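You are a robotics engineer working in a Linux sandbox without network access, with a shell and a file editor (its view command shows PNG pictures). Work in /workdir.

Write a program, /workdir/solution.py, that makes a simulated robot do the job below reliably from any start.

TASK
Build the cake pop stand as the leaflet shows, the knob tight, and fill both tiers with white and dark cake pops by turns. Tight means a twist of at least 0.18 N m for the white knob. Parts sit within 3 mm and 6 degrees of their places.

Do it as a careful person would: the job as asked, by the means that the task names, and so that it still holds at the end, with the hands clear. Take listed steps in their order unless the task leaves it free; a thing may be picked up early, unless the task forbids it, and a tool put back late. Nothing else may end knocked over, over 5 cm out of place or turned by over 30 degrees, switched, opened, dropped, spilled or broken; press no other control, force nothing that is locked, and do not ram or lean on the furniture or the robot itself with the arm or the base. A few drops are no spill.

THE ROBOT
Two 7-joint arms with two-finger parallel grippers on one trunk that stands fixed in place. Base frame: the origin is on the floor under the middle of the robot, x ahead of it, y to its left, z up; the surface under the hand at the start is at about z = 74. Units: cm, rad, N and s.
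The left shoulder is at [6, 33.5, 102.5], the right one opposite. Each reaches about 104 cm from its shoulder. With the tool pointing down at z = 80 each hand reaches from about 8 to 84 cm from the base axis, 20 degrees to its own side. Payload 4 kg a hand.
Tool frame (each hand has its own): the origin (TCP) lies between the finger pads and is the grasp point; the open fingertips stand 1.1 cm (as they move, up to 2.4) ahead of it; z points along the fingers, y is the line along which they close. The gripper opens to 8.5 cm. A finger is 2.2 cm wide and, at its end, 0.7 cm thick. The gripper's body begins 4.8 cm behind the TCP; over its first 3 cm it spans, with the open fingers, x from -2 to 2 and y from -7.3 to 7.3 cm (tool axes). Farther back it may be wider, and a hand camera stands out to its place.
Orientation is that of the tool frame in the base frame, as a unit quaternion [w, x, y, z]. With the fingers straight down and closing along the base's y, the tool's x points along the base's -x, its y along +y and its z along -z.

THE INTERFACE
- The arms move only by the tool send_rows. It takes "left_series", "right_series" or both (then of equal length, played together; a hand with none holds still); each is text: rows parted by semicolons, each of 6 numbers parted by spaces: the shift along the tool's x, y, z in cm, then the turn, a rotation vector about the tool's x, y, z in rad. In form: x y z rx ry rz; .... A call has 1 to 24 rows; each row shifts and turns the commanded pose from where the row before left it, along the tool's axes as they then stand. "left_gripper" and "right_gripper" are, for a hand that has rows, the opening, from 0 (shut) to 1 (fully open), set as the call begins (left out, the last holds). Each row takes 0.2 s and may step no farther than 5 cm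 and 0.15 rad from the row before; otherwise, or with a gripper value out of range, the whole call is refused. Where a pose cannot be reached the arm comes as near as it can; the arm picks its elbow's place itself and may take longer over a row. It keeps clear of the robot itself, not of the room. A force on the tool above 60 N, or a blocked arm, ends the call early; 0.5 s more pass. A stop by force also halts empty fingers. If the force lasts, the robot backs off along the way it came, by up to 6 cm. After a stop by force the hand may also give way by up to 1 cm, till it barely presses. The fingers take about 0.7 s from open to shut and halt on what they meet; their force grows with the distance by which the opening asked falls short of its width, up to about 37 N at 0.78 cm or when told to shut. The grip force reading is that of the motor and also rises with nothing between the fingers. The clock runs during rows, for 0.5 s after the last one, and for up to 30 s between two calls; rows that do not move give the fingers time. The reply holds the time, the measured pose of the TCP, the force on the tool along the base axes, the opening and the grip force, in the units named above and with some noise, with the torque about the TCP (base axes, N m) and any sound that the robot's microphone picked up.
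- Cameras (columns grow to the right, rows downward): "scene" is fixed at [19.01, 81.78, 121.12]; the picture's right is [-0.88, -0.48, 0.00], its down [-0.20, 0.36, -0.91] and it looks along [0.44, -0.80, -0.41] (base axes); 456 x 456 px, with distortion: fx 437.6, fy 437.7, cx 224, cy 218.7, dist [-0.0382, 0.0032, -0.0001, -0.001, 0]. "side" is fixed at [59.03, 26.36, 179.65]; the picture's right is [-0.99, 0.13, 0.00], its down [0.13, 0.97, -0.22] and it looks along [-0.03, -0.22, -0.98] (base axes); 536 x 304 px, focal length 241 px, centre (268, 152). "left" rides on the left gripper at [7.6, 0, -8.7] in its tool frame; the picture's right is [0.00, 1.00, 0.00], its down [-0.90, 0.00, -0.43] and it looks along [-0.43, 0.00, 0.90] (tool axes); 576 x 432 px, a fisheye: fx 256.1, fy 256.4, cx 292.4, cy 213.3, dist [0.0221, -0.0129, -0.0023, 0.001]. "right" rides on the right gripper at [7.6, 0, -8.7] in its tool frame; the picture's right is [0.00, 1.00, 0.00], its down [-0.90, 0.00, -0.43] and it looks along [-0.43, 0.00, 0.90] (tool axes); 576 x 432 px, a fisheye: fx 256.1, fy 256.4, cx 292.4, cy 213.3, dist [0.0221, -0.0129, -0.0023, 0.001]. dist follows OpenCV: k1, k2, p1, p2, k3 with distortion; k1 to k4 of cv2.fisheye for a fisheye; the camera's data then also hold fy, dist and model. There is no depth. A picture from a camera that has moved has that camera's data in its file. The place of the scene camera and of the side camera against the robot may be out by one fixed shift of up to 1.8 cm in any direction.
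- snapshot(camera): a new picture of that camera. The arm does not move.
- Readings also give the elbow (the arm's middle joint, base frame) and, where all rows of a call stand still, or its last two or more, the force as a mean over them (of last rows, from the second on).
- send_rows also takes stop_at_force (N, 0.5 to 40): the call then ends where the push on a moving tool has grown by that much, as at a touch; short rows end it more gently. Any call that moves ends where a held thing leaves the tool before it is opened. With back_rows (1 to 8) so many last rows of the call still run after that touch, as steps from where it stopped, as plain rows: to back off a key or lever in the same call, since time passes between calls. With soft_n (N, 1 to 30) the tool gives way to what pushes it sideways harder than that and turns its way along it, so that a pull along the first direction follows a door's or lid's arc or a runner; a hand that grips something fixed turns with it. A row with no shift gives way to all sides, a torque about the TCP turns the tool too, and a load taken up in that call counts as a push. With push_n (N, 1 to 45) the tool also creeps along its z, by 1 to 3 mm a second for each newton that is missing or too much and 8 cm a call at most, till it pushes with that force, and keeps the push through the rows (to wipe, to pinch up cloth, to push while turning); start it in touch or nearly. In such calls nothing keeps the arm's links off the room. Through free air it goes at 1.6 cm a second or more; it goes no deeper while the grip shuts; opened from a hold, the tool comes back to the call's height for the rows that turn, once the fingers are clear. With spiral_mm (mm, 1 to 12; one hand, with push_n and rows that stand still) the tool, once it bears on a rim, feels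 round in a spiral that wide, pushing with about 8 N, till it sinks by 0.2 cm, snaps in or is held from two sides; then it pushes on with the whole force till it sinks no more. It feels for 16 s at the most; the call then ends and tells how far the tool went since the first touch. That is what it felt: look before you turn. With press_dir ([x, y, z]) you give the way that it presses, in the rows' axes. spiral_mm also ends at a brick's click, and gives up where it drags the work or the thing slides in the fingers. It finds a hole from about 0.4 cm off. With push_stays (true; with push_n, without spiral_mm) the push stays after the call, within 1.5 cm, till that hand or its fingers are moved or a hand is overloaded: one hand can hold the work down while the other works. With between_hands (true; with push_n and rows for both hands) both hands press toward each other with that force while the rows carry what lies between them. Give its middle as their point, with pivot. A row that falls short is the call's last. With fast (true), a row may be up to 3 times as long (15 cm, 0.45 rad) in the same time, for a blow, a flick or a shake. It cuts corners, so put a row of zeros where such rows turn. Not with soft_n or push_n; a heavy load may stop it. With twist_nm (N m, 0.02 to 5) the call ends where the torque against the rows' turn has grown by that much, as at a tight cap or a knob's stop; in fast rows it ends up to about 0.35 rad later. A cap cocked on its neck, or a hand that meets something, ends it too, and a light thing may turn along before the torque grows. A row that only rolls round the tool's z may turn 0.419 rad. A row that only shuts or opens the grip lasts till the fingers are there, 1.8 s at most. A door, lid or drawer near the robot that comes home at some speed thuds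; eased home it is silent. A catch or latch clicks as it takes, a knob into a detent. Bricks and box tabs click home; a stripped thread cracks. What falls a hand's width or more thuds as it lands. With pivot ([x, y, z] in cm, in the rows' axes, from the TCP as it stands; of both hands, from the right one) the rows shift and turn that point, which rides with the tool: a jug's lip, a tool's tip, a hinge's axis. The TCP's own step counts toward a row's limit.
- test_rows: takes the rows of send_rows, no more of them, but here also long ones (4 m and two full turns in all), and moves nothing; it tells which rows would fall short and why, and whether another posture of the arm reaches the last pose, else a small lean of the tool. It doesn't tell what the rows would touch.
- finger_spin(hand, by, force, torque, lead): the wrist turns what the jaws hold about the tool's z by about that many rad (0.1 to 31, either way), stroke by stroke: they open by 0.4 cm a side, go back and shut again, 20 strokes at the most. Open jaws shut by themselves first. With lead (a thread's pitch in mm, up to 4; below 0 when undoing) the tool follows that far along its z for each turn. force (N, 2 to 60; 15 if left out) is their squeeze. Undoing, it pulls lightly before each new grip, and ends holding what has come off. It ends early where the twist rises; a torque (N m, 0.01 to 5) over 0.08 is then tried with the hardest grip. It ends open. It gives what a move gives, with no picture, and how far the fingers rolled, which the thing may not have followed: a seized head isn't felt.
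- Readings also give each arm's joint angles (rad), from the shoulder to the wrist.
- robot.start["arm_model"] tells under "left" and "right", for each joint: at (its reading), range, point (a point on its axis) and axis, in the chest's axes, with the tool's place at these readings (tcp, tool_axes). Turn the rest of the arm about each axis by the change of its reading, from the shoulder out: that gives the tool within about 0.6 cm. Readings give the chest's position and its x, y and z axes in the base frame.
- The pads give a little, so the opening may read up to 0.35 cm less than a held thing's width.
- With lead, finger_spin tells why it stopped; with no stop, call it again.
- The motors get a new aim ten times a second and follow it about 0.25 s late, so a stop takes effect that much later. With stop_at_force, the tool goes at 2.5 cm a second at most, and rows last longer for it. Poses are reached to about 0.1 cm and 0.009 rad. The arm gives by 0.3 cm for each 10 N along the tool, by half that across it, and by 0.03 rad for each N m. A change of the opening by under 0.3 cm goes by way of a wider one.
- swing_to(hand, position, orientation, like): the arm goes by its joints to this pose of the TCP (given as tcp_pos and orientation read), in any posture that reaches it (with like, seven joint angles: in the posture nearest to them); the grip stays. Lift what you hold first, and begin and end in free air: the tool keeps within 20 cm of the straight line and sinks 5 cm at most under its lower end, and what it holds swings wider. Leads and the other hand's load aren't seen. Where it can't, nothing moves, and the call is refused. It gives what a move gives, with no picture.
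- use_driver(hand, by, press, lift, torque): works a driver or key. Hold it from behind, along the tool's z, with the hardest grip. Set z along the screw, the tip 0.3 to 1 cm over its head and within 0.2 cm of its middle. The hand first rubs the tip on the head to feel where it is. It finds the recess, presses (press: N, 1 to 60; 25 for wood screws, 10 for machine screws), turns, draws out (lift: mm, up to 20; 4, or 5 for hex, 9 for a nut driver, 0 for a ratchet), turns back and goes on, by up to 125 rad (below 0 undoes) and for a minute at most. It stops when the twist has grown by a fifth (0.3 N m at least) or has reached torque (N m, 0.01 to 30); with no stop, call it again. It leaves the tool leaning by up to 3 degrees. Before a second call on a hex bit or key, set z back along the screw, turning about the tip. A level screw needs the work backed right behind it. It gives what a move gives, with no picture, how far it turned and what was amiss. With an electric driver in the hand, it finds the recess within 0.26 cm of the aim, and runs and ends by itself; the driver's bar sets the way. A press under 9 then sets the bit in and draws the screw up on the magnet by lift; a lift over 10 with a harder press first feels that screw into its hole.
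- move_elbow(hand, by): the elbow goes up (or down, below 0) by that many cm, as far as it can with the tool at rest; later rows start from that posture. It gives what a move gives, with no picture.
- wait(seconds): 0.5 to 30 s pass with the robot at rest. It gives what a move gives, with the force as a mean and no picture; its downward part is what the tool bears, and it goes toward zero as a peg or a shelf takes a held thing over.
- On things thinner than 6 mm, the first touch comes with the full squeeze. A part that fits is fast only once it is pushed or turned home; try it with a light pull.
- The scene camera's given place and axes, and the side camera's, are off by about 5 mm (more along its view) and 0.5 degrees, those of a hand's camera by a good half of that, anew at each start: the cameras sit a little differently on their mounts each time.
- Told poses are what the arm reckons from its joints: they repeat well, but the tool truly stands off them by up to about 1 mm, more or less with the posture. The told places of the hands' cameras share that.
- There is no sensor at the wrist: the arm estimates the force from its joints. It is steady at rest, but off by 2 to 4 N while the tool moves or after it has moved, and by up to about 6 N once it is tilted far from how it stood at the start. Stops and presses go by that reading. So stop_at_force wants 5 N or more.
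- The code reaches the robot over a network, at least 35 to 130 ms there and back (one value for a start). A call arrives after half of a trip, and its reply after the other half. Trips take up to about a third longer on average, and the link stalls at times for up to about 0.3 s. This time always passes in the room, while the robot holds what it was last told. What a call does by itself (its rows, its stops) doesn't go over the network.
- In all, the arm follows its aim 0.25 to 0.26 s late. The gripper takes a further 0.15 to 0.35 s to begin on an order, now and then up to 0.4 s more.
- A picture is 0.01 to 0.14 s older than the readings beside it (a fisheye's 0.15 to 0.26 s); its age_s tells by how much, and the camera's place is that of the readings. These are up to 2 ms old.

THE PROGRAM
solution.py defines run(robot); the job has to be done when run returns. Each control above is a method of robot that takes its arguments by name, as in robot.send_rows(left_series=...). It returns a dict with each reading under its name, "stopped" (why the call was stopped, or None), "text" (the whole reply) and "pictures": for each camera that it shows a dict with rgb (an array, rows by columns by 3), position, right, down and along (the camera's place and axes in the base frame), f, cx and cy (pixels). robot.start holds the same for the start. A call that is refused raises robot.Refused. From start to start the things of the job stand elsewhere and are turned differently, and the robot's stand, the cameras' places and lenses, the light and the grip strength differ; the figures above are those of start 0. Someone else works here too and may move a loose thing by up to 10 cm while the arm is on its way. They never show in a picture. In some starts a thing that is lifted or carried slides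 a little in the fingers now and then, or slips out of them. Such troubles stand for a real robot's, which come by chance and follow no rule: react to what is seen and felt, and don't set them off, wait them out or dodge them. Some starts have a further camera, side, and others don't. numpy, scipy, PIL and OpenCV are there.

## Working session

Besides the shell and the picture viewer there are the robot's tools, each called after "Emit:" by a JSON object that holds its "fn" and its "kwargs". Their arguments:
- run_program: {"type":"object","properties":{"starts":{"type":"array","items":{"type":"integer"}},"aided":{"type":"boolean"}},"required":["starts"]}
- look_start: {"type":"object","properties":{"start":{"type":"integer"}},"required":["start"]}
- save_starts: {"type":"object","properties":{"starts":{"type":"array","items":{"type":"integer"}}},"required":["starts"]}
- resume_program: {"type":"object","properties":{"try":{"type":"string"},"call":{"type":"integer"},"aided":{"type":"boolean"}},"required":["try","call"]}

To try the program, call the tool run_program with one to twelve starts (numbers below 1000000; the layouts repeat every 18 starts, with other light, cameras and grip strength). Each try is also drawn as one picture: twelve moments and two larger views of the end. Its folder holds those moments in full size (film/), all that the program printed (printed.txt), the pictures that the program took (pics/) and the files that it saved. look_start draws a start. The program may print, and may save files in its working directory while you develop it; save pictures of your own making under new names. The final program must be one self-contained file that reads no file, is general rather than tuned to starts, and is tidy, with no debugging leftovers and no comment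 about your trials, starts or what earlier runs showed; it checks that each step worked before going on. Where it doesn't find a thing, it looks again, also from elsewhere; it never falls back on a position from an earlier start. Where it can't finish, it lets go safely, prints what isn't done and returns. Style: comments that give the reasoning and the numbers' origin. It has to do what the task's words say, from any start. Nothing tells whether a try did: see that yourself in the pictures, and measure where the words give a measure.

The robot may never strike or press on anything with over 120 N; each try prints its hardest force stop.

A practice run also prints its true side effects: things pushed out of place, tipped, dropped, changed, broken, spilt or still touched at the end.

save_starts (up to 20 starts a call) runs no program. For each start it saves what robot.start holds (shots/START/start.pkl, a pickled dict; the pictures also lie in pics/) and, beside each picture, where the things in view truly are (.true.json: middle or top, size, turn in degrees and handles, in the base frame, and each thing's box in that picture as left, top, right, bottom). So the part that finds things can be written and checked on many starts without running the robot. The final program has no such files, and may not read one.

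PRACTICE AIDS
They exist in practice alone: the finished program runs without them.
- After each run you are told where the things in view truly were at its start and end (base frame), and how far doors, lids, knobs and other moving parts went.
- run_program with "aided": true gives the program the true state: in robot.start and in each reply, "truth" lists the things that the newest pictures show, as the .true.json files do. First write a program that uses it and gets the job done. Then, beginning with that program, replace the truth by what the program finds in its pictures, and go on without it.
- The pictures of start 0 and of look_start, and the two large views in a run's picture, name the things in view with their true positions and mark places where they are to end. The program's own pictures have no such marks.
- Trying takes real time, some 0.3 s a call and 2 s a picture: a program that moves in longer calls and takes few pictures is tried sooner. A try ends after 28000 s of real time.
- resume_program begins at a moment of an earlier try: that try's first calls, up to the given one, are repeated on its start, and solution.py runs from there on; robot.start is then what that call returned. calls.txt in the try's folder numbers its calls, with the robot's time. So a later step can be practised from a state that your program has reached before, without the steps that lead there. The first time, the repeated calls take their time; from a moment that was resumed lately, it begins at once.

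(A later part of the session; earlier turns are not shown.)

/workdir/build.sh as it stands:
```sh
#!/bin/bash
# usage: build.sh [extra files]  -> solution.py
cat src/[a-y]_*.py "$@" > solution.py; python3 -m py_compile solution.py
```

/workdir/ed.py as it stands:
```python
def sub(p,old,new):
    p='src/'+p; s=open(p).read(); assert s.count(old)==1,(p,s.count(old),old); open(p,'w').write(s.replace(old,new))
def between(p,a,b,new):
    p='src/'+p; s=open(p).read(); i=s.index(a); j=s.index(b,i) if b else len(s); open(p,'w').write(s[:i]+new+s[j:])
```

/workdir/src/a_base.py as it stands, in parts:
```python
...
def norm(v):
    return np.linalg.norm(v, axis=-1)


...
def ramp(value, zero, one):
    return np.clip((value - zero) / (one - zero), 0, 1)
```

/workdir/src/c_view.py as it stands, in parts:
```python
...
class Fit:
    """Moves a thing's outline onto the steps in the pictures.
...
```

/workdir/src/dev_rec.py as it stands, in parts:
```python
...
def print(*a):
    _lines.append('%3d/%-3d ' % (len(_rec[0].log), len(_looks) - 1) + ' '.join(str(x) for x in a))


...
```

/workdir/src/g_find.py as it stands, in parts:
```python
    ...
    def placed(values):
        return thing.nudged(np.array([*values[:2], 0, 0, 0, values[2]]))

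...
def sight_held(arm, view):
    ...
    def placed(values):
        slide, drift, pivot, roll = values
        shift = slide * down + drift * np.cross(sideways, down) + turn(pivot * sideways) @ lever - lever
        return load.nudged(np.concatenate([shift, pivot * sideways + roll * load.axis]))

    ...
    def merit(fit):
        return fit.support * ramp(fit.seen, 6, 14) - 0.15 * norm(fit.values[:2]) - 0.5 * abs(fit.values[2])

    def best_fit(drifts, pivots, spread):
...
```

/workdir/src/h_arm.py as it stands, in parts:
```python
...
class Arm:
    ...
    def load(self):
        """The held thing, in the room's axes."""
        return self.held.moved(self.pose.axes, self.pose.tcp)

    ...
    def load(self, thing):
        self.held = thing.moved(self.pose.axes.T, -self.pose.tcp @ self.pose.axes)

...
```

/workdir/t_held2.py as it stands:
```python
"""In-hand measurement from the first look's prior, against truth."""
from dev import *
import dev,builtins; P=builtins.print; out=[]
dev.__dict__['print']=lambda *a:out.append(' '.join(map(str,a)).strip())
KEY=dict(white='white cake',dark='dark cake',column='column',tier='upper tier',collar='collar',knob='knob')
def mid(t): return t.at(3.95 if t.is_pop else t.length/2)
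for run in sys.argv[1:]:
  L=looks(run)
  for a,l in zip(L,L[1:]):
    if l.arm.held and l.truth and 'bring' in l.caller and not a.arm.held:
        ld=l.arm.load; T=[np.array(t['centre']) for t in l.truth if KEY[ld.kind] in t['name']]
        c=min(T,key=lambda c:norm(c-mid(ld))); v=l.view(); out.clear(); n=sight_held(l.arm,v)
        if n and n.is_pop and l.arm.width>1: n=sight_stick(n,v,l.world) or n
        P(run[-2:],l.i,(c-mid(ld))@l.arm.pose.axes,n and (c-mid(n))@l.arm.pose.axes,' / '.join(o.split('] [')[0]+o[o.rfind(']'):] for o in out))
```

```bash
cd /workdir && cat src/d_things.py && ls runs runs/* | head -60
```

```text
# ------------------------------------------------------------------ the things of the job
# All sizes are in cm, measured from pictures and by touch.

TABLE = 74.0
TRAY_HALF = np.array([10.0, 11.5])
TRAY_FLOOR, TRAY_RIM = TABLE + 0.4, TABLE + 1.1
BLOCK_HALF = np.array([9.0, 12.2])
BLOCK_TOP = TABLE + 3.6
BLOCK_HOLES = np.array([[x, y] for x, ys in ((-7, (-7, 0, 7)), (0, (-10.5, -3.5, 3.5, 10.5)), (7, (-7, 0, 7)))
                        for y in ys])
FOOT_RADIUS, FOOT_TOP, FOOT_HOLE_RING = 9.5, TABLE + 2.8, 7.7
ROD_RADIUS, ROD_TOP = 0.4, TABLE + 13.5
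TIER_RADIUS, TIER_HOLE_RING, HUB_HEIGHT = 5.2, 3.9, 2.0
HOLE_DEPTH, BLOCK_HOLE_DEPTH = 2.0, 3.05
BALL_RADIUS, STICK_RADIUS, STICK_LENGTH = 1.55, 0.2, 9.45      # length from the ball's centre
CUP_RADIUS, CUP_TOP = 5.0, TABLE + 12
COLOURS = ('white', 'dark')

# The parts in the leaflet's order, each with its radius where it is gripped and its height.
PARTS = {'column': (1.5, 4.0), 'tier': (1.4, 4.4), 'collar': (1.1, 1.2), 'knob': (1.45, 3.0)}
# How the small parts show, with their rounded edges: the edges of the top and the underside
# (distance from the top, radius), and the straight stretches of the side (from, to, radius).
# The knob is domed, and bulges near its top.
PROFILES = {'column': ((0, 1.43), (4.0, 1.45), [(0.3, 3.7, 1.5)]),
            'collar': ((0, 0.99), (1.2, 0.93), [(0.3, 0.9, 0.97)]),
            'knob': ((0.18, 1.1), (3.0, 1.22), [(0.7, 1.2, 1.42), (2.0, 2.8, 1.23)])}
BORE_RADIUS = 0.47
NAMES = {'white': 'white cake pop', 'dark': 'dark cake pop', 'column': 'white column', 'tier': 'upper tier',
         'collar': 'brass collar', 'knob': 'white knob'}
# The height of each part's underside in the finished stand.
SEATS = dict(zip(PARTS, FOOT_TOP + np.cumsum([0] + [height for _, height in PARTS.values()])))
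TIER_TOP = SEATS['collar'] - HUB_HEIGHT


def beyond(*overs):
    """The distance from a solid, given how far a point lies beyond faces that are square to each other."""
    return np.sqrt(sum(np.maximum(over, 0) ** 2 for over in overs)) + np.minimum(np.maximum.reduce(overs), 0)


def cylinder_gap(points, origin, axis, radius, length):
    offset = points - origin
    along = offset @ axis
    aside = np.sqrt(np.maximum(np.einsum('...i,...i', offset, offset) - along ** 2, 0))
    return beyond(aside - radius, abs(along - length / 2) - length / 2)


def beads(points, radius=0.0):
    """Spheres as rows of x, y, z and radius."""
    points = np.reshape(points, (-1, 3))
    return np.column_stack([points, np.full(len(points), radius)])


def rim(centre, axis, radius):
    return beads(circle(centre, axis, radius, int(7 * radius) + 4, None, 0).points)


class Thing:
    """A part or a cake pop.

    origin is the middle of a part's top, or of a pop's ball.  axis runs from there through
    the thing, and points down once it is in place.  spoke points at one of the tier's holes.

    Like every obstacle it has gap(points), the distance to its faces, and beads(), spheres
    along its edges.  Two solids can only meet with an edge or corner of one of them.
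    """

    def __init__(self, kind, origin, axis=-UP, spoke=None):
        self.kind, self.is_pop = kind, kind in COLOURS
        self.radius, self.length = (BALL_RADIUS, STICK_LENGTH) if self.is_pop else PARTS[kind]
        self.origin, self.axis = np.array(origin, float), unit(axis)
        if spoke is None:
            spoke = heading(0.0) if abs(self.axis[2]) > 0.985 else UP
        self.spoke = unit(spoke - self.axis * (spoke @ self.axis))

    def at(self, distance):
        return self.origin + np.multiply.outer(distance, self.axis)

    @property
    def end(self):
        return self.at(self.length)

    @property
    def upright(self):
        return self.axis[2] < -0.985

    @property
    def frame(self):
        return np.column_stack([self.spoke, np.cross(self.axis, self.spoke), self.axis])

    def moved(self, rotation, shift):
        return Thing(self.kind, rotation @ self.origin + shift, rotation @ self.axis, rotation @ self.spoke)

    def nudged(self, values):
        """Shifted by values[:3] and turned about its origin by values[3:]."""
        rotation = turn(values[3:])
        return Thing(self.kind, self.origin + values[:3], rotation @ self.axis, rotation @ self.spoke)

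    def holes(self):
        """The tier's four holes."""
        side = np.cross(self.axis, self.spoke)
        return self.at(HUB_HEIGHT) + TIER_HOLE_RING * np.array([self.spoke, side, -self.spoke, -side])

    def cylinders(self):
        """Each as its distance from the origin, its radius and its length."""
        if self.is_pop:
            return [(0, STICK_RADIUS, STICK_LENGTH)]
        disc = [(HUB_HEIGHT, TIER_RADIUS, self.length - HUB_HEIGHT)] * (self.kind == 'tier')
        return [(0, self.radius, self.length)] + disc

    def gap(self, points):
        gaps = [cylinder_gap(points, self.at(start), self.axis, *size) for start, *size in self.cylinders()]
        return np.minimum.reduce(gaps + [norm(points - self.origin) - BALL_RADIUS] * self.is_pop)

    def beads(self):
        if self.is_pop:
            stick = beads(self.at(np.linspace(1.8, STICK_LENGTH - STICK_RADIUS, 9)), STICK_RADIUS)
            return np.vstack([beads(self.origin, BALL_RADIUS), stick])
        return np.vstack([rim(self.at(start + share * length), self.axis, radius)
                          for start, radius, length in self.cylinders() for share in (0, 0.5, 1)])

    def outline(self, view):
        if self.is_pop:
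            return self.ball_edges(view) + self.stick_edges(view)
        if self.kind == 'tier':
            return self.tier_edges(view)
        top, underside, stretches = PROFILES[self.kind]
        brass = self.kind == 'collar'
        cue = (YELLOW, 1) if brass else (ANY, 0)
        edges = []
        for (distance, radius), outward in ((top, -self.axis), (underside, self.axis)):
            centre = self.at(distance)
            face_shows = (view.position - centre) @ outward > 0
            edge = circle(centre, self.axis, radius, 24, *cue)
            # Between a face and the wall brass looks all alike, but white differs by its shade.
            edges.append(edge.only(edge.facing(view) != face_shows if brass else edge.facing(view) | face_shows))
            # The knob is closed at its top, and light falls through the short collar.
            dark_bore = self.kind == 'column' or self.kind == 'knob' and distance > 1
            edges.append(circle(centre, self.axis, BORE_RADIUS, 12, LIGHT, -1).only(face_shows and dark_bore))
        steep = abs(unit(self.origin - view.position) @ self.axis) > 0.95
        for start, stop, radius in stretches:
            sides = flanks(self.at(start), self.at(stop), radius, view, 2 + int(2.5 * (stop - start)), *cue)
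            edges += [side.only(not steep) for side in sides]
        return edges

    def tier_edges(self, view):
        face = self.at(HUB_HEIGHT)
        edges = wood_rim(lambda *cue: circle(face, self.axis, TIER_RADIUS, 48, *cue), view)
        edges += [hole_edge(hole, -self.axis) for hole in self.holes()]
        return edges + [circle(self.origin, self.axis, BORE_RADIUS, 12, LIGHT, -1)]

    def ball_edges(self, view):
        cue = (WARM, 0) if self.kind == 'white' else (SOLID, -1)
        return [ball_outline(self.origin, BALL_RADIUS, view, 48, *cue)]

    def stick_edges(self, view):
        edges = flanks(self.at(2.2), self.at(STICK_LENGTH - 0.4), STICK_RADIUS, view, 14, LIGHT, 1)
        for edge in edges:
            edge.only(~over_balls(edge.points, self.origin, view))
        return edges

    def tip_edges(self, view):
        """The last of the stick, white against the wood."""
        end = circle(self.end, self.axis, STICK_RADIUS, 16, WARM, -1)
        return [end.only(end.facing(view)), *flanks(self.at(STICK_LENGTH - 2.5), self.at(STICK_LENGTH - 0.2),
                                                    STICK_RADIUS, view, 6, WARM, -1)]


def over_balls(points, centres, view):
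    """Which points show within the outline of one of these balls, whose swirl would mislead."""
    sights = np.reshape(centres, (-1, 3)) - view.position
    return np.any(unit(points - view.position) @ unit(sights).T > np.cos(1.2 * BALL_RADIUS / norm(sights)), -1)


def wood_rim(make, view):
    """The top edge of a wooden thing: against the table, or against its own darker wall."""
    far, near = make(WARM, 1), make(LIGHT, 1)
    return [far.only(~far.facing(view)), near.only(near.facing(view))]


def hole_edge(hole, up=UP):
    # A hole is countersunk; its dark part shows 0.33 cm in radius, just under the surface.
    return circle(hole - 0.09 * up, up, 0.33, 12, LIGHT, -1)


class Slab:
    """Something flat on the table: its middle (x, y) and its turn about the vertical."""

    def __init__(self, x, y, yaw):
        self.values = np.array([x, y, yaw], float)
        self.middle, self.yaw = np.array([x, y, 0.0]), yaw
        self.axes = turn(UP * yaw)

    def centre(self, z):
        return at_height(self.middle, z)

    def point(self, xy, z):
        return self.middle + np.asarray(xy, float) @ self.axes[:, :2].T + z * UP

    def local(self, points):
        return ((points - self.middle) @ self.axes)[..., :2]

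    def box_gap(self, points, half, top):
        x, y = np.moveaxis(abs(self.local(points)) - half, -1, 0)
        return beyond(x, y, points[..., 2] - top)

    def border(self, half, z):
        corners = self.point(half * np.array([[1, 1], [1, -1], [-1, -1], [-1, 1], [1, 1]]), z)
        return beads([np.linspace(a, b, 20, endpoint=False) for a, b in zip(corners, corners[1:])])

    def sides(self, half, z, channel, sign):
        edges = []
        for out in np.array([[1, 0], [0, 1], [-1, 0], [0, -1]]):
            along = out[::-1] * (half - 1.5)
            edges.append(line(self.point(out * half - along, z), self.point(out * half + along, z),
                              self.axes[:, :2] @ out, 16, channel, sign))
        return edges


class Foot(Slab):
    def holes(self):
        return self.point(FOOT_HOLE_RING * heading(np.pi / 2 + np.arange(6) * TAU / 6)[:, :2], FOOT_TOP)

    def gap(self, points):
        return cylinder_gap(points, self.centre(FOOT_TOP), -UP, FOOT_RADIUS, 20)

    def beads(self):
        return rim(self.centre(FOOT_TOP), UP, FOOT_RADIUS)

    def outline(self, view):
        edges = wood_rim(lambda *cue: circle(self.centre(FOOT_TOP), UP, FOOT_RADIUS, 48, *cue), view)
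        return edges + [hole_edge(hole) for hole in self.holes()]


class Rod(Foot):
    def gap(self, points):
        return cylinder_gap(points, self.centre(ROD_TOP), -UP, ROD_RADIUS, 20)

    def beads(self):
        return beads([self.centre(z) for z in np.linspace(FOOT_TOP, ROD_TOP - 0.25, 14)], ROD_RADIUS)


class Block(Slab):
    def holes(self):
        return self.point(BLOCK_HOLES, BLOCK_TOP)

    def gap(self, points):
        return self.box_gap(points, BLOCK_HALF, BLOCK_TOP)

    def beads(self):
        return self.border(BLOCK_HALF, BLOCK_TOP)

    def outline(self, view):
        edges = [edge for i in range(4)
                 for edge in wood_rim(lambda *cue: self.sides(BLOCK_HALF, BLOCK_TOP, *cue)[i], view)]
        return edges + [hole_edge(hole) for hole in self.holes()]


class Tray(Slab):
    def gap(self, points):
        hollow = np.minimum(-self.box_gap(points, TRAY_HALF - 0.5, 1000), points[..., 2] - TRAY_FLOOR)
        return np.maximum(self.box_gap(points, TRAY_HALF, TRAY_RIM), hollow)

    def beads(self):
        return np.vstack([self.border(TRAY_HALF - inset, TRAY_RIM) for inset in (0, 0.5)])

    def outline(self, view):
        return [edge.only(~edge.facing(view)) for edge in self.sides(TRAY_HALF, TRAY_RIM, LIGHT, -1)]


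class Leaflet(Slab):
    """An A3 card that leans back by 30 degrees; the middle is that of its lower edge."""
    HALF_WIDTH, HEIGHT, LEAN = 21.0, 30.5, np.pi / 6

    def __init__(self, x, y, yaw):
        super().__init__(x, y, yaw)
        self.card = self.axes @ turn([0, self.LEAN, 0])     # x: into the card, y: left, z: up the card

    def printed(self, left, up):
        return self.middle + TABLE * UP + self.card @ [0, left, up]

    def gap(self, points):
        """The card counts as solid from its face back, and as 0.5 cm larger than it is."""
        into, left, up = np.moveaxis((points - self.printed(0, 0)) @ self.card, -1, 0)
        return beyond(-into, abs(left) - self.HALF_WIDTH, up - self.HEIGHT) - 0.5

    def beads(self):
        return beads([self.printed(side * self.HALF_WIDTH, up) for side in (1, -1) for up in range(31)], 0.5)

    def outline(self, view):
        # The view from above is a brown disc; the stand beside it ends in a flatter arc.
        disc = circle(self.printed(-10.1, 5.1), self.card[:, 0], 3.4, 24, WARM, 1)
        arc = circle(self.printed(10.0, 5.6), self.card[:, 0], 3.9, 36, WARM, 1)
        return [disc, arc.only(arc.outward @ self.card[:, 2] < -0.7)]


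class Cup(Slab):
    """It stands at the edge of the pictures, so it counts as 0.5 cm wider than it is."""

    def gap(self, points):
        return cylinder_gap(points, self.centre(CUP_TOP), -UP, CUP_RADIUS + 0.5, 20)

    def beads(self):
        return rim(self.centre(CUP_TOP), UP, CUP_RADIUS + 0.5)

    def outline(self, view):
        top = circle(self.centre(CUP_TOP), UP, CUP_RADIUS, 36, WARM, -1)
        sides = flanks(self.centre(TABLE + 4), self.centre(CUP_TOP - 1), CUP_RADIUS - 0.2, view, 10, WARM, -1)
        return [top.only(~top.facing(view)), *sides]


class Bench:
    """The table, the wall behind it, and the next table to the right with other people's things."""

    def gap(self, points):
        return np.minimum.reduce([points[..., 2] - TABLE, 98 - points[..., 0],
                                  beyond(points[..., 1] + 60, points[..., 2] - (TABLE + 25))])

    def beads(self):
        return beads([])


def fit_slab(slab, views, spread=(0.5, 0.5, 0.04), reaches=(6, 4, 2.5, 2)):
    fit = Fit(views, lambda values, view: type(slab)(*values).outline(view), slab.values, spread, reaches)
    return type(slab)(*fit.values), fit


def fit_thing(thing, views, spread, reaches=(6, 4, 2.5, 2)):
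    fit = Fit(views, lambda values, view: thing.nudged(values).outline(view), np.zeros(6), spread, reaches)
    return thing.nudged(fit.values), fit
runs:
002_start0
004_start0
005_start0
006_start0
007_start0
008_start0
009_start0
010_start0
010_start3
011_start37
011_start38
011_start40
011_start41
011_start42
011_start43
011_start44
011_start45
012_start39
012_start46
012_start47
012_start48
012_start49
012_start50
012_start51
012_start52
012_start53
012_start58
012_start60
013_start0
014_start0
015_start61
015_start62
015_start65
016_start62

runs/002_start0:
calls.txt
film
film.png
pics
printed.txt
solution.py

runs/004_start0:
calls.txt
film
film.png
pics
printed.txt
shots.pkl
solution.py

runs/005_start0:
calls.txt
film
film.png
pics
printed.txt
shots.pkl
```

```bash
cd /workdir && cat dev.py | head -70 && cat src/c_view.py | sed -n 100,234p
```

```text
import sys,glob,warnings,time; sys.path.insert(0,'/workdir')
from data import *
for f in sorted(glob.glob('/workdir/src/[a-y]_*.py')): exec(compile(open(f).read(),f,'exec'))
np.set_printoptions(precision=2,suppress=True,linewidth=200)
def views_of(run,mounts=None,told=False):
    out=[]; T={}
    for sd,p,r,t in shots(run):
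        v=View(p,sd,r[sd+'_tcp_pos'],r[sd+'_grip_width'],np.zeros(6) if mounts is None else mounts[sd]); v.rgb=p['rgb']; v.pic=p; v.truth=t
        if told: v.tcp=np.array(p['position'])-v.tool@CAMERA_PLACE; v.set_mount(np.zeros(6) if mounts is None else mounts[sd])
        out.append(v)
        for x in t or []: T[(x['name'],tuple(np.round(np.array(x['centre'])/2)))]=x
    return out,list(T.values())
def named(T,n): return [t for t in T if n in t['name']]
def draw(v,edges,sc=3,box=None,gamma=0.7):
    im=cv2.resize((255*(v.rgb/255.)**gamma).astype(np.uint8),None,fx=sc,fy=sc,interpolation=cv2.INTER_CUBIC)
    for e in edges:
        for u in v.project(e.points if hasattr(e,'points') else np.asarray(e).reshape(-1,3)): cv2.circle(im,tuple(int(round(((x+.5)*sc-.5)*4)) for x in u),4,(0,255,0),-1,cv2.LINE_AA,2)
    if box is not None: l,t,r,b=[int(x*sc) for x in box]; im=np.pad(im,((600,600),(600,600),(0,0)))[t+600:b+600,l+600:r+600]
    return im
def save(ims,cols,name='v/f.png'):
    h=max(i.shape[0] for i in ims); w=max(i.shape[1] for i in ims); W=np.zeros((h*((len(ims)+cols-1)//cols),w*cols,3),np.uint8)
    for k,i in enumerate(ims): W[k//cols*h:k//cols*h+i.shape[0],k%cols*w:k%cols*w+i.shape[1]]=i
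    Image.fromarray(W).save(name)
class Look:
    """One recorded look: view(), world, arm (pose, held, load), about (Things among the caller's locals), truth."""
    def __init__(s,run,i,d,pic,truth):
        s.run,s.i,s.d,s.pic,s.truth,s.caller=run,i,d,pic,truth,d['caller']
        s.about={k:Thing(*v) for k,v in d['about'].items()}
        w=s.world=World()
        for n,c in dict(foot=Foot,block=Block,tray=Tray,leaflet=Leaflet,cup=Cup).items():
            if d['slabs'][n] is not None: setattr(w,n,c(*d['slabs'][n]))
        w.things=[Thing(*t) for t in d['things']]; w.built=d['built']; w.tier_turn=d['tier_turn']
        a=s.arm=Arm.__new__(Arm); a.side=d['side']; a.sign=1 if a.side=='left' else -1; a.shoulder=SHOULDER*[1,a.sign,1]
        a.pose=Pose(d['tcp'],d['axes']); a.opening=d['opening']; a.width=d['width']; a.mount=d['mount']; a.held=d['held'] and Thing(*d['held'])
    def view(s,mount=None):
        p=dict(s.pic); p['rgb']=np.array(Image.open(p['file']).convert('RGB'))
        v=View(p,s.d['side'],s.d['tcp'],s.d['opening'],s.d['mount'] if mount is None else mount); v.rgb=p['rgb']; return v
def looks(run):
    log=pickle.load(open(f'runs/{run}/log.pkl','rb')); D=pickle.load(open(f'runs/{run}/looks.pkl','rb'))
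    fs=sorted((f for f in glob.glob(f'runs/{run}/pics/*.png') if not f.split('/')[-1].startswith('000_') and f.split('_')[-1] in('left.png','right.png')),key=lambda f:int(f.split('/')[-1].split('_')[0]))
    return [Look(run,i,d,dict(log[d['call']][2]['pictures'][d['side']],file=f),log[d['call']][2].get('truth')) for i,(d,f) in enumerate(zip(D,fs))]
def shown(edges): return [e.points[e.shown] for e in edges if e.shown.any()]
def crop(v,p,edges=(),r=50,sc=4):
    u=v.project(np.asarray(p,float)); return draw(v,edges,sc,(u[0]-r,u[1]-r,u[0]+r,u[1]+r))[:2*r*sc,:2*r*sc]
    def facing(self, view):
        """Where the wall under this edge faces the camera."""
        return np.sum(self.outward * (view.position - self.points), -1) > 0

    def only(self, shown):
        self.shown = self.shown & shown
        return self


def circle(centre, axis, radius, count, channel, sign):
    first, second = across(axis)
    angle = (np.arange(count)[:, None] + 0.5) * TAU / count
    outward = np.cos(angle) * first + np.sin(angle) * second
    return Edge(centre + radius * outward, np.cross(axis, outward), outward, channel, sign)


def line(a, b, outward, count, channel, sign):
    return Edge(np.linspace(a, b, count), unit(b - a), outward, channel, sign)


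def ball_outline(centre, radius, view, count, channel, sign):
    sight = centre - view.position
    share = (radius / norm(sight)) ** 2
    return circle(centre - share * sight, unit(sight), radius * np.sqrt(1 - share), count, channel, sign)


def flanks(a, b, radius, view, count, channel, sign):
    """The two straight outlines of a cylinder from a to b."""
    axis = unit(b - a)
    toward = view.position - a
    toward = toward - axis * (toward @ axis)
    share = min(radius / norm(toward), 0.99)
    sideways = np.cross(axis, unit(toward)) * np.sqrt(1 - share ** 2)
    outwards = [unit(toward) * share + sign_ * sideways for sign_ in (1, -1)]
    return [line(a + radius * out, b + radius * out, out, count, channel, sign) for out in outwards]


def find_steps(view, edge, reach, mask):
    """Looks across an edge, reach pixels to each side, for the nearest strong step.

    Returns the pixels found, the normals there, which points are in view and how clear
    each step is, from 0 to 1.
    """
    pixels = view.project(edge.points)
    along = unit(view.project(edge.points + 0.01 * edge.along) - pixels)
    normal = along[:, ::-1] * [1, -1]
    outward = view.project(edge.points + 0.01 * edge.outward) - pixels
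    normal *= np.where(np.sum(normal * outward, -1) < 0, -1, 1)[:, None]
    offsets = np.arange(-reach - 1.5, reach + 1.6, 0.5)
    track = pixels[:, None] + offsets[:, None] * normal[:, None]
    tracks = track + np.array([-1, 0, 1])[:, None, None, None] * along[:, None]
    profiles = np.array([view.lookup(view.channels[i], tracks).mean(0) for i in np.atleast_1d(edge.channel)])
    slopes = (profiles[..., :-4] - profiles[..., 4:]) / 2
    slope = slopes[0] * edge.sign if edge.sign else np.linalg.norm(slopes, axis=0)
    offsets = offsets[2:-2]
    before, here, after = slope[:, :-2], slope[:, 1:-1], slope[:, 2:]
    merit = np.where((here >= before) & (here > after), here, 0) * np.exp(-0.5 * (offsets[1:-1] / reach) ** 2)
    rows, best = np.arange(len(pixels)), merit.argmax(1)
    before, here, after = before[rows, best], here[rows, best], after[rows, best]
    shift = offsets[1:-1][best] + 0.25 * (before - after) / np.minimum(before - 2 * here + after, -1e-6)
    seen = edge.shown & view.lookup(mask, track[:, [2, -3]], cv2.INTER_NEAREST).all(1)
    # Grain makes slopes of up to about 0.008 a pixel.
    clarity = seen * (merit[rows, best] > 0) * ramp(here, 0.006, 0.025)
    return pixels + shift[:, None] * normal, normal, seen, clarity


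class Fit:
    """Moves a thing's outline onto the steps in the pictures.

    outline(values, view) gives the thing's edges; spread tells how far each value may be
    off its start.  Blur and shade push all steps in or out alike, by about `swell` pixels.
    Afterwards: values, seen (points in view) and support (the share of them that lie
    within 1.2 px of a step).
    """

    def __init__(self, views, outline, start, spread, reaches=(6, 4, 2.5, 2), on_gripper=False, swell=0.5):
        start, spread = np.array(start, float), np.array(spread, float)
        state, width = np.zeros(len(start) + 1), np.append(spread, swell)

        def pixels(values):
            return np.concatenate([view.project(np.concatenate([e.points for e in outline(values, view)]))
                                   for view in views])

        for reach in reaches:
            values = start + state[:-1] * spread
            steps = [find_steps(view, edge, reach, view.inside if on_gripper else view.free)
                     for view in views for edge in outline(values, view)]
            target, normal, seen, clarity = (np.concatenate(part) for part in zip(*steps))
            now = pixels(values)
            gap = np.sum((target - now) * normal, -1)
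            slopes = [np.sum((pixels(values + nudge) - now) * normal, -1) / 1e-3 for nudge in np.diag(spread * 1e-3)]
            jacobian = np.stack(slopes + [np.full(len(gap), width[-1])], -1)
            gap += jacobian[:, :-1] @ state[:-1]
            for scale in np.geomspace(reach / 2, max(reach / 4, 0.5), 8):
                weight = clarity / (1 + ((gap - jacobian @ state) / scale) ** 2) ** 2
                weighted = jacobian.T * weight
                state = np.linalg.solve(weighted @ jacobian + np.eye(len(state)), weighted @ gap)
        self.values = start + state[:-1] * spread
        self.error = np.sqrt(np.diag(np.linalg.inv(weighted @ jacobian + np.eye(len(state)))))[:-1] * spread
        self.swell = state[-1] * width[-1]
        self.misses = np.where(clarity, gap - jacobian @ state, np.nan)[seen]
        self.seen = int(seen.sum())
        self.support = np.sum(clarity * (abs(gap - jacobian @ state) < 1.2)) / max(self.seen, 1)


def pad_outline(view, opening):
    """The pads' outline against the table.

    Their edges are rounded, so it lies 0.13 to 0.19 cm inside the corners of a sharp box.
    """
    inner, tip, side = 0.985 * opening / 2, fingertip(opening) - 0.185, 0.966
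    outer = inner + 0.83
    lines = [([-side, inner, tip - 3.3], [-side, inner, tip - 0.5], [0, -1, 0], 14),
             ([-0.6, inner, tip], [0.6, inner, tip], [0, -1, 0], 8),
             ([side, inner + 0.2, tip], [side, outer - 0.15, tip], [0, 0, 1], 6),
             ([side, outer, tip - 0.15], [side, outer, tip - 0.6], [0, 1, 0], 4)]
    return [line(view.from_tool(mirror * a), view.from_tool(mirror * b), view.tool @ (mirror * out), count, LIGHT, -1)
            for mirror in np.array([[1, 1, 1], [1, -1, 1]]) for a, b, out, count in lines]


def fit_mount(views):
    """Where a hand's camera truly sits, from the pads in pictures taken with the nominal mount."""
    def outline(mount, view):
        # To a camera that is off, the pads seem off the other way.
        back = view.tool @ turn(-mount[3:]) @ view.tool.T
        nominal = view.from_tool(CAMERA_PLACE)
        edges = pad_outline(view, round(2 * view.opening) / 2)
        for edge in edges:
            edge.points = nominal + (edge.points - nominal - view.tool @ mount[:3]) @ back.T
        return edges

    # A shift of 1 cm moves the pads by 20 px, too far for one fit: it begins from several sides.
    starts = [np.array([x, y, 0, 0, 0, 0]) for x in (-0.6, 0, 0.6) for y in (-0.4, 0.4)]
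    fits = [Fit(views, outline, start, [0.5] * 3 + [0.005] * 3, (12, 8, 4, 2.5, 2), True) for start in starts]
    return max(fits, key=lambda fit: fit.support)
```

```bash
cd /workdir && python3 - <<'E'
from ed import *
sub('src/g_find.py',"""        return fit.support * ramp(fit.seen, 6, 14) - 0.15 * norm(fit.values[:2]) - 0.5 * abs(fit.values[2])
""","""        # A ball's swirl and shade offer false edges, so a slide has to fit clearly better there.
        doubt = (0.3 if load.is_pop else 0.15) * norm(fit.values[:2]) + 0.5 * abs(fit.values[2])
        return fit.support * ramp(fit.seen, 6, 14) - doubt
""")
E
OMP_NUM_THREADS=1 timeout 500 python3 t_held2.py 015_start61 015_start62 015_start65 | cut -c1-190
```

```text
61 16 [-0.03  0.03  0.03] [0.01 0.03 0.07] held column [-0.05 -0.02  0.    0.  ] 42 0.88 -0.22
61 21 [ 0.03 -0.01  0.07] [ 0.1  -0.01 -0.11] held tier [ 0.18 -0.07  0.   -0.07] 90 0.72 -0.02
61 26 [-0.05 -0.03 -0.01] [-0.05 -0.03 -0.01] held collar [ 0. -0.  0.  0.] 16 1.00 -0.05
61 32 [-0.12  0.01  0.02] [-0.12  0.01  0.08] held knob [-0.05 -0.02  0.   -0.  ] 29 0.61 -0.08
61 48 [-0.14  0.04 -0.03] [-0.13  0.04  0.1 ] held knob [-0.13 -0.01  0.   -0.  ] 27 0.88 -0.02
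61 55 [0.19 0.03 0.07] [ 0.27  0.01 -0.28] held dark [ 0.36 -0.06  0.    0.  ] 28 0.71 -0.91 / stick 1.75 [-0.  0.] 19 1.00 0.30 turned 1.0
61 60 [0.05 0.05 0.03] [ 0.05  0.01 -0.08] held white [ 0.11  0.03 -0.    0.  ] 28 0.61 1.08 / stick 1.86 [-0.01 -0.01] 19 1.00 0.38 turned 0.7
61 65 [0.16 0.08 0.08] [0.1  0.09 0.  ] held white [0.06 0.   0.   0.  ] 29 0.93 -0.57 / stick 1.78 [-0.    0.02] 20 1.00 -0.04 turned 1.2
61 70 [0.08 0.06 0.01] [ 0.13 -0.04 -0.01] held dark [ 0.03 -0.    0.    0.  ] 28 0.96 -0.33 / stick 1.38 [-0.01  0.01] 19 0.84 0.10 turned 1.6
61 75 [ 0.01 -0.03  0.06] [ 0.07 -0.04 -0.05] held white [ 0.09  0.02 -0.    0.  ] 25 0.88 1.68 / stick 1.75 [ 0. -0.] 20 0.85 0.28 turned 1.7
61 80 [0.08 0.03 0.04] [ 0.08  0.03 -0.07] held dark [ 0.1  -0.02  0.    0.  ] 25 0.82 0.65 / stick 1.87 [ 0.01 -0.  ] 20 1.00 0.36 turned 0.2
61 85 [-0.14 -0.06  0.06] [-0.06 -0.01  0.02] held dark [-0.04  0.01 -0.    0.  ] 26 0.85 0.68 / stick 1.87 [-0.02 -0.  ] 20 0.70 0.13 turned 1.4
61 90 [ 0.    0.04 -0.02] [ 0.06 -0.03 -0.06] held white [-0.02  0.   -0.    0.  ] 27 0.74 0.51 / stick 1.82 [-0.01 -0.01] 20 0.70 0.01 turned 1.5
61 108 [-0.09 -0.03  0.09] [-0.12  0.02  0.16] held white [-0.02  0.   -0.    0.  ] 28 0.84 0.55 / stick 1.87 [ 0.01 -0.02] 20 0.80 0.27 turned 1.3
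61 113 [ 0.03 -0.02 -0.01] [ 0.03 -0.02  0.03] held dark [-0.03 -0.01  0.    0.  ] 48 0.98 0.59
62 29 [-0.03  0.05 -0.02] [-0.07  0.05  0.06] held column [-0.09  0.   -0.    0.  ] 28 0.86 0.16
62 34 [ 0.05  0.02 -0.09] [ 0.08  0.02 -0.06] held tier [-0.04 -0.03 -0.   -0.05] 70 0.85 -0.36
62 48 [ 0.1   0.02 -0.1 ] [ 0.12  0.02 -0.11] held tier [ 0.01 -0.02  0.   -0.03] 70 0.76 -0.49
62 53 [ 0.08  0.02 -0.  ] [ 0.07  0.02 -0.12] held collar [0.12 0.01 0.   0.  ] 14 1.00 -0.07
62 58 [-0.24  0.04  0.01] [-0.23  0.04  0.17] held knob [-0.16 -0.    0.   -0.  ] 28 0.81 0.19
62 65 [ 0.05 -0.02  0.04] [ 0.04 -0.01  0.02] held dark [ 0.01 -0.01  0.    0.  ] 28 0.57 -0.61 / stick 1.71 [0.02 0.  ] 20 1.00 0.34 turned 0.2
62 71 [ 0.01 -0.01  0.02] [0.01 0.04 0.03] held white [-0.02  0.01 -0.    0.  ] 26 0.81 0.89 / stick 1.74 [0.01 0.01] 20 0.80 0.20 turned 0.7
62 76 [0.06 0.04 0.01] [0.04 0.03 0.02] held white [-0.02 -0.01  0.    0.  ] 26 0.92 -0.39 / stick 1.75 [-0.01  0.  ] 20 1.00 0.12 turned 0.5
62 81 [ 0.08 -0.08  0.07] [ 0.18 -0.04  0.03] held dark [0.07 0.   0.   0.  ] 27 0.85 -0.75 / stick 1.19 [0.01 0.01] 20 0.70 0.25 turned 1.4
62 87 [ 0.24  0.03 -0.01] [ 0.26  0.09 -0.68] held white [ 0.67 -0.03  0.    0.  ] 26 0.63 -0.81 / stick 1.53 [-0.01  0.  ] 20 0.85 0.23 turned 2.8
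62 93 [-0.02  0.03  0.  ] [0.05 0.1  0.05] held dark [-0.09 -0.01  0.    0.  ] 25 0.76 -0.26 / stick 1.78 [ 0.01 -0.  ] 20 0.80 0.11 turned 1.3
62 98 [-0.05 -0.03 -0.01] [-0.   -0.   -0.02] held dark [-0. -0.  0.  0.] 28 0.89 -0.16 / stick 1.90 [-0.01 -0.  ] 20 0.75 0.04 turned 0.8
62 103 [ 0.13  0.01 -0.14] [ 0.12 -0.04 -0.12] held white [-0.  0. -0.  0.] 28 0.75 0.20 / stick 1.90 [ 0.01 -0.01] 20 0.85 -0.09 turned 0.8
62 108 [-0.05  0.03  0.04] [-0.03  0.03  0.14] held dark [-0.09 -0.04  0.    0.  ] 26 0.96 -0.48 / stick 0.31 [0.   0.01] 20 0.69 -0.17 turned 1.5
62 125 [-3.38  3.79 -1.09] [-3.38  3.79 -1.  ] held dark [-0.08 -0.01 -0.    0.  ] 29 0.74 -0.04 / stick -0.01 [ 0.01 -0.  ] 20 0.03 0.01 turned 0.4
62 140 [-3.67  3.75 -1.  ] [-3.69  3.75 -0.98] held dark [-0.02  0.01  0.    0.  ] 28 0.71 1.08 / stick -0.01 [ 0. -0.] 20 0.01 0.00 turned 0.2
65 16 [ 0.07 -0.11 -0.06] [ 0.1  -0.11 -0.03] held column [-0.05 -0.01  0.    0.  ] 41 0.85 -0.02
65 21 [0.05 0.1  0.05] [ 0.15  0.1  -0.07] held tier [ 0.12 -0.1  -0.    0.17] 92 0.69 0.08
65 26 [0.09 0.04 0.04] [ 0.08  0.04 -0.02] held collar [ 0.06  0.02  0.   -0.  ] 16 1.00 0.10
65 32 [-0.13  0.05  0.02] [-0.11  0.05  0.11] held knob [-0.09 -0.02  0.    0.  ] 26 0.93 -0.19Traceback (most recent call last):
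  File "<stdin>", line 2, in <module>
  File "/workdir/ed.py", line 2, in sub
    p='src/'+p; s=open(p).read(); assert s.count(old)==1,(p,s.count(old),old); open(p,'w').write(s.replace(old,new))
                  ~~~~^^^
FileNotFoundError: [Errno 2] No such file or directory: 'src/src/g_find.py'
```

```bash
cd /workdir && cat ed.py && python3 - <<'E'
from ed import *
sub('g_find.py',"""        return fit.support * ramp(fit.seen, 6, 14) - 0.15 * norm(fit.values[:2]) - 0.5 * abs(fit.values[2])
""","""        # A ball's swirl and shade offer false edges, so a slide has to fit clearly better there.
        doubt = (0.3 if load.is_pop else 0.15) * norm(fit.values[:2]) + 0.5 * abs(fit.values[2])
        return fit.support * ramp(fit.seen, 6, 14) - doubt
""")
E
OMP_NUM_THREADS=1 timeout 500 python3 t_held2.py 015_start61 015_start62 | egrep "^61 55|^62 87" | cut -c1-190; cat t_all.py | head -50
```

```text
def sub(p,old,new):
    p='src/'+p; s=open(p).read(); assert s.count(old)==1,(p,s.count(old),old); open(p,'w').write(s.replace(old,new))
def between(p,a,b,new):
    p='src/'+p; s=open(p).read(); i=s.index(a); j=s.index(b,i) if b else len(s); open(p,'w').write(s[:i]+new+s[j:])
61 55 [0.19 0.03 0.07] [ 0.27  0.01 -0.28] held dark [ 0.36 -0.06  0.    0.  ] 28 0.71 -0.91 / stick 1.75 [-0.  0.] 19 1.00 0.30 turned 1.0
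62 87 [ 0.24  0.03 -0.01] [ 0.26  0.09 -0.68] held white [ 0.67 -0.03  0.    0.  ] 26 0.63 -0.81 / stick 1.53 [-0.01  0.  ] 20 0.85 0.23 turned 2.8
from t_pops import *
def survey_world(V):
    W=World(); W.foot,W.block,tier,W.leaflet=find_wood(V); W.tray=find_tray(V); W.cup=find_cup(V); W.things=[tier]
    for k in ('column','collar','knob'): W.things+=filter(None,[find_part(k,V,W)])
    W.things+=find_pops(V,W); return W
for run in SURVEYS[int(sys.argv[1])::2]:
    V,T=survey_views(run); W=survey_world(V); o=run[-2:]+' %.0f'%(np.degrees(W.foot.yaw)-named(T,'round')[0]['yaw'])
    for t in W.things:
        if not t.is_pop: o+=' | %s %s'%(t.kind,(t.at(t.length/2)-named(T,t.kind)[0]['centre'])[:2])
    print(o,'rod' if find_on_rod('column',V,W) else ''); report(run,[t for t in W.things if t.is_pop],T)
    pickle.dump([[s and s.values for s in (W.foot,W.block,W.tray,W.leaflet,W.cup)],[(t.kind,t.origin,t.axis,t.spoke) for t in W.things]],open('v/world%d.pkl'%(int(run[9:])%18),'wb'))
```

```bash
cd /workdir && python3 - <<'E'
from ed import *
between('g_find.py',"    def merit(fit):","def sight_stick","""    def merit(fit):
        return fit.support * ramp(fit.seen, 6, 14) - 0.15 * norm(fit.values[:2]) - 0.5 * abs(fit.values[2])

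    def best_fit(slides, drifts, pivots, spread):
        # The tier's hub rolls by up to 10 degrees as the fingers shut.
        starts = itertools.product(slides, drifts, pivots, (0, -0.15, 0.15) if load.kind == 'tier' else (0,))
        return max((Fit([view], outline, start, spread, swell=1.5 if load.is_pop else 0.5) for start in starts), key=merit)

    # A grasp is off by about 0.1 cm in any direction; three times that is a slide.
    fit = best_fit([0], [0], [0], [0.1, 0.1, 0.004, 0.06])
    print('   held', load.kind, fit.values.round(2), fit.error.round(2), fit.seen, '%.2f %.2f' % (fit.support, fit.swell))
    if fit.support < 0.55 or norm(fit.values[:2]) > 0.3:
        slid = best_fit([0, 0.5, 1.0], [0], [0], [0.25, 0.08, 0.004, 0.06])
        print('   slid?', slid.values.round(2), slid.error.round(2), slid.seen, '%.2f %.2f' % (slid.support, slid.swell))
        fit = slid if merit(slid) > merit(fit) - 0.05 else fit
    if fit.support < 0.5:
        # A ball looks the same however it has pivoted.
        ball = load.is_pop and arm.width > 1
        loose = best_fit([0, 0.5, 1.0], [-0.5, 0, 0.5], [0] if ball else [-0.25, 0, 0.25],
                         [0.25, 0.25, 0.004 if ball else 0.1, 0.06])
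        print('   loose?', loose.values.round(2), loose.error.round(2), loose.seen, '%.2f %.2f' % (loose.support, loose.swell))
        fit = loose if merit(loose) > merit(fit) + 0.15 else fit
    if merit(fit) > 0.3:
        return placed(fit.values)


""")
E
OMP_NUM_THREADS=1 timeout 500 python3 t_held2.py 015_start61 015_start62 015_start65 | sed 's/ \/ stick.*//' | cut -c1-150
```

```text
61 16 [-0.03  0.03  0.03] [0.02 0.03 0.05] held column [-0.05 -0.04  0.    0.  ] 42 0.86 -0.19
61 21 [ 0.03 -0.01  0.07] [ 0.06 -0.01 -0.01] held tier [ 0.09 -0.04 -0.   -0.07] 90 0.68 -0.25
61 26 [-0.05 -0.03 -0.01] [-0.04 -0.03 -0.01] held collar [ 0. -0.  0.  0.] 16 1.00 -0.06
61 32 [-0.12  0.01  0.02] [-0.12  0.01  0.08] held knob [-0.01 -0.04  0.   -0.  ] 30 0.53 -0.06 / slid? [-0.05 -0.02  0.   -0.  ] 29 0.61 -0.08
61 48 [-0.14  0.04 -0.03] [-0.08  0.04  0.04] held knob [-0.07 -0.06  0.   -0.  ] 27 0.88 0.10
61 55 [0.19 0.03 0.07] [0.11 0.01 0.02] held dark [ 0.02  0.02 -0.    0.  ] 27 0.59 -1.06
61 60 [0.05 0.05 0.03] [0.02 0.01 0.  ] held white [ 0.03  0.06 -0.    0.  ] 28 0.71 1.22
61 65 [0.16 0.08 0.08] [0.06 0.09 0.03] held white [ 0.02  0.04 -0.    0.  ] 28 0.86 -0.25
61 70 [0.08 0.06 0.01] [ 0.12 -0.04  0.01] held dark [ 0.01  0.01 -0.    0.  ] 28 0.96 -0.39
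61 75 [ 0.01 -0.03  0.06] [ 0.05 -0.04 -0.01] held white [ 0.05  0.06 -0.    0.  ] 25 0.88 1.64
61 80 [0.08 0.03 0.04] [0.05 0.04 0.01] held dark [ 0.04  0.04 -0.    0.  ] 25 0.82 0.65
61 85 [-0.14 -0.06  0.06] [-0.06 -0.01  0.02] held dark [-0.03  0.02 -0.    0.  ] 26 0.85 0.63
61 90 [ 0.    0.04 -0.02] [ 0.06 -0.03 -0.06] held white [-0.02  0.01 -0.    0.  ] 27 0.74 0.57
61 108 [-0.09 -0.03  0.09] [-0.13  0.02  0.16] held white [-0.01  0.01  0.    0.  ] 28 0.81 0.57
61 113 [ 0.03 -0.02 -0.01] [ 0.04 -0.02  0.  ] held dark [-0.01 -0.01  0.    0.  ] 48 0.98 0.67
62 29 [-0.03  0.05 -0.02] [-0.02  0.05  0.  ] held column [-0.02 -0.01 -0.    0.  ] 28 0.82 0.17
62 34 [ 0.05  0.02 -0.09] [ 0.09  0.02 -0.07] held tier [-0.02 -0.04 -0.   -0.04] 70 0.85 -0.31
62 48 [ 0.1   0.02 -0.1 ] [ 0.12  0.02 -0.11] held tier [ 0.01 -0.02  0.   -0.03] 70 0.76 -0.49
62 53 [ 0.08  0.02 -0.  ] [ 0.02  0.02 -0.05] held collar [0.05 0.06 0.   0.  ] 14 1.00 -0.15
62 58 [-0.24  0.04  0.01] [-0.18  0.04  0.09] held knob [-0.08 -0.06  0.    0.  ] 28 0.84 0.34
62 65 [ 0.05 -0.02  0.04] [ 0.05 -0.02  0.04] held dark [-0.   -0.03  0.    0.  ] 28 0.64 -0.78
62 71 [ 0.01 -0.01  0.02] [0.01 0.04 0.02] held white [-0.01  0.01 -0.    0.  ] 26 0.81 0.86
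62 76 [0.06 0.04 0.01] [0.05 0.03 0.01] held white [-0.   -0.02  0.    0.  ] 26 0.92 -0.35
62 81 [ 0.08 -0.08  0.07] [ 0.15 -0.04  0.07] held dark [ 0.02  0.02 -0.    0.  ] 27 0.85 -0.84
62 87 [ 0.24  0.03 -0.01] [ 0.26  0.09 -0.68] held white [-0.03 -0.03  0.    0.  ] 26 0.40 -0.74 / slid? [ 0.67 -0.03  0.    0.  ] 26 0.63 -0.81
62 93 [-0.02  0.03  0.  ] [0.08 0.1  0.01] held dark [-0.06 -0.05  0.    0.  ] 26 0.77 -0.15
62 98 [-0.05 -0.03 -0.01] [-0.   -0.   -0.03] held dark [-0. -0.  0.  0.] 28 0.89 -0.16
62 103 [ 0.13  0.01 -0.14] [ 0.12 -0.04 -0.12] held white [-0.01  0.   -0.    0.  ] 28 0.75 0.19
62 108 [-0.05  0.03  0.04] [0.01 0.03 0.08] held dark [-0.02 -0.07  0.    0.  ] 27 0.96 -0.26
62 125 [-3.38  3.79 -1.09] [-3.34  3.79 -1.05] held dark [-0.03 -0.05 -0.    0.  ] 29 0.74 0.09
62 140 [-3.67  3.75 -1.  ] [-3.69  3.75 -0.99] held dark [-0.01  0.02  0.    0.  ] 28 0.75 1.28
65 16 [ 0.07 -0.11 -0.06] [ 0.11 -0.11 -0.04] held column [-0.04 -0.02  0.    0.  ] 41 0.87 -0.02
65 21 [0.05 0.1  0.05] [ 0.14  0.1  -0.03] held tier [ 0.09 -0.09 -0.    0.17] 92 0.69 0.00
65 26 [0.09 0.04 0.04] [0.05 0.04 0.01] held collar [ 0.03  0.04  0.   -0.  ] 16 1.00 0.04
65 32 [-0.13  0.05  0.02] [-0.07  0.05  0.06] held knob [-0.04 -0.06  0.    0.  ] 27 0.89 -0.13
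```

```bash
cd /workdir && (OMP_NUM_THREADS=1 timeout 560 python3 t_all.py 0 > v/a0.txt 2>&1 & OMP_NUM_THREADS=1 timeout 560 python3 t_all.py 1 > v/a1.txt 2>&1; wait); grep -v "on rod" v/a0.txt v/a1.txt -h | cut -c1-170 | head -70
```

```text
t0 90 | tier [-0.14  0.06] | column [-0.16  0.04] | collar [-0.16 -0.08] | knob [-0.23  0.04] 
010_start0 ok 10 mean [-0.06  0.08  0.05  0.5 ] min [1.] missed []
38 90 | tier [-0.05 -0.01] | column [-0.06  0.01] | collar [0.02 0.07] | knob [-0.11 -0.01] 
    dark [ 84.3  -16.53  75.55] [-0.7   0.71 -0.05] err [0.13 0.08 0.37] 5 []
011_start38 ok 9 mean [ 0.08  0.07  0.02 -0.16] min [1.] missed []
58 90 | tier [ 0.04 -0.01] | column [ 0.   -0.05] | collar [0.1  0.06] | knob [ 0.06 -0.05] 
    white [42.62 -0.01 75.55] [ 0.99  0.16 -0.05] err [0.31 0.13 0.36] 5 []
012_start58 ok 9 mean [0.14 0.16 0.05 0.67] min [1.] missed []
60 91 | tier [-0.03  0.01] | column [-0.05  0.03] | collar [-0.   -0.04] | knob [-0.09  0.06] 
012_start60 ok 10 mean [-0.02  0.    0.05  0.39] min [1.] missed []
44 90 | tier [-0.08  0.09] | column [-0.09  0.07] | collar [-0.06  0.11] | knob [-0.14  0.04] 
011_start44 ok 10 mean [-0.01  0.07  0.04  0.32] min [1.] missed []
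46 90 | tier [-0.03  0.12] | column [-0.01 -0.  ] | collar [-0.02  0.04] | knob [-0.06 -0.03] 
012_start46 ok 10 mean [0.01 0.02 0.05 0.32] min [1.] missed []
48 90 | tier [0.05 0.06] | column [0.06 0.13] | collar [0.1  0.18] | knob [0.05 0.1 ] 
012_start48 ok 10 mean [-0.04 -0.05  0.04  0.31] min [1.] missed []
50 90 | tier [0.11 0.02] | column [0.11 0.04] | collar [ 0.19 -0.01] | knob [0.17 0.  ] 
012_start50 ok 10 mean [0.13 0.07 0.03 0.24] min [1.] missed []
52 90 | tier [-0.03 -0.05] | column [ 0.03 -0.06] | collar [ 0.03 -0.08] | knob [-0.07 -0.02] 
    dark [69.37 -3.34 75.55] [ 0.52 -0.85 -0.06] err [ 0.13 -0.    0.33] 5 []
012_start52 ok 9 mean [-0.03  0.06  0.06  0.71] min [1.] missed []
37 90 | tier [0.01 0.06] | column [-0.02 -0.01] | collar [-0.07  0.1 ] | knob [-0.13  0.03] 
011_start37 ok 10 mean [-0.    0.02  0.07  0.67] min [1.] missed []
39 90 | tier [0.1  0.01] | column [0.08 0.  ] | collar [0.16 0.06] | knob [0.11 0.01] 
012_start39 ok 10 mean [-0.15  0.04  0.05  0.35] min [1.] missed []
41 90 | tier [-0.07 -0.02] | column [ 0.02 -0.03] | collar [0.06 0.05] | knob [-0.07  0.09] 
    white [ 56.64 -12.17  79.15] [-0.96  0.07 -0.29] err [-0.24  0.11  0.32] 3 []
011_start41 ok 9 mean [-0.09  0.14  0.05  0.06] min [1.] missed []
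43 90 | tier [0.01 0.08] | column [ 0.   -0.01] | collar [0.06 0.03] | knob [-0.    0.03] 
    dark [83.72  2.86 75.55] [-0.75 -0.66 -0.06] err [-0.04  0.06  0.31] 4 []
011_start43 ok 9 mean [ 0.07  0.08  0.03 -0.21] min [1.] missed []
45 90 | tier [0.07 0.  ] | column [-0.03 -0.01] | collar [0.06 0.02] | knob [ 0.06 -0.04] 
011_start45 ok 10 mean [-0.07  0.1   0.06  0.62] min [1.] missed []
47 90 | tier [-0.22  0.06] | column [-0.19  0.07] | collar [-0.15  0.04] | knob [-0.25 -0.07] 
012_start47 ok 10 mean [0.01 0.03 0.03 0.18] min [1.] missed []
49 90 | tier [-0.21  0.15] | column [-0.1  -0.12] | collar [-0.12  0.07] | knob [-0.3   0.04] 
012_start49 ok 10 mean [-0.06  0.04  0.06  0.63] min [1.] missed []
51 90 | tier [-0.    0.05] | column [0.01 0.03] | collar [-0.01  0.  ] | knob [-0.02  0.  ] 
    dark [ 71.29 -10.49  75.55] [ 0.28 -0.96 -0.06] err [ 0.09 -0.07  0.3 ] 4 []
012_start51 ok 9 mean [0.04 0.04 0.04 0.13] min [1.] missed []
53 90 | tier [0.12 0.05] | column [0.13 0.02] | collar [0.15 0.09] | knob [0.09 0.03] 
    dark [71.84  6.23 75.55] [ 0.83 -0.55 -0.06] err [0.22 0.04 0.31] 5 []
012_start53 ok 9 mean [0.1  0.03 0.03 0.19] min [1.] missed []
```

```bash
cd /workdir && ./build.sh src/dev_rec.py && mkdir -p bak/src_017 && cp src/*.py bak/src_017/ && OMP_NUM_THREADS=1 timeout 280 python3 t_mock.py 3 2>&1 | tail -3 | cut -c1-200
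```

```text
3 moves 15 t 825 cpu 39 ['The stand is built and filled.'] ['l st69 r-0.3 b2.1 t-0.6', 'l st70 r-0.3 b2.0 t-0.6', 'l st71 r-0.3 b2.1 t-0.6']
```

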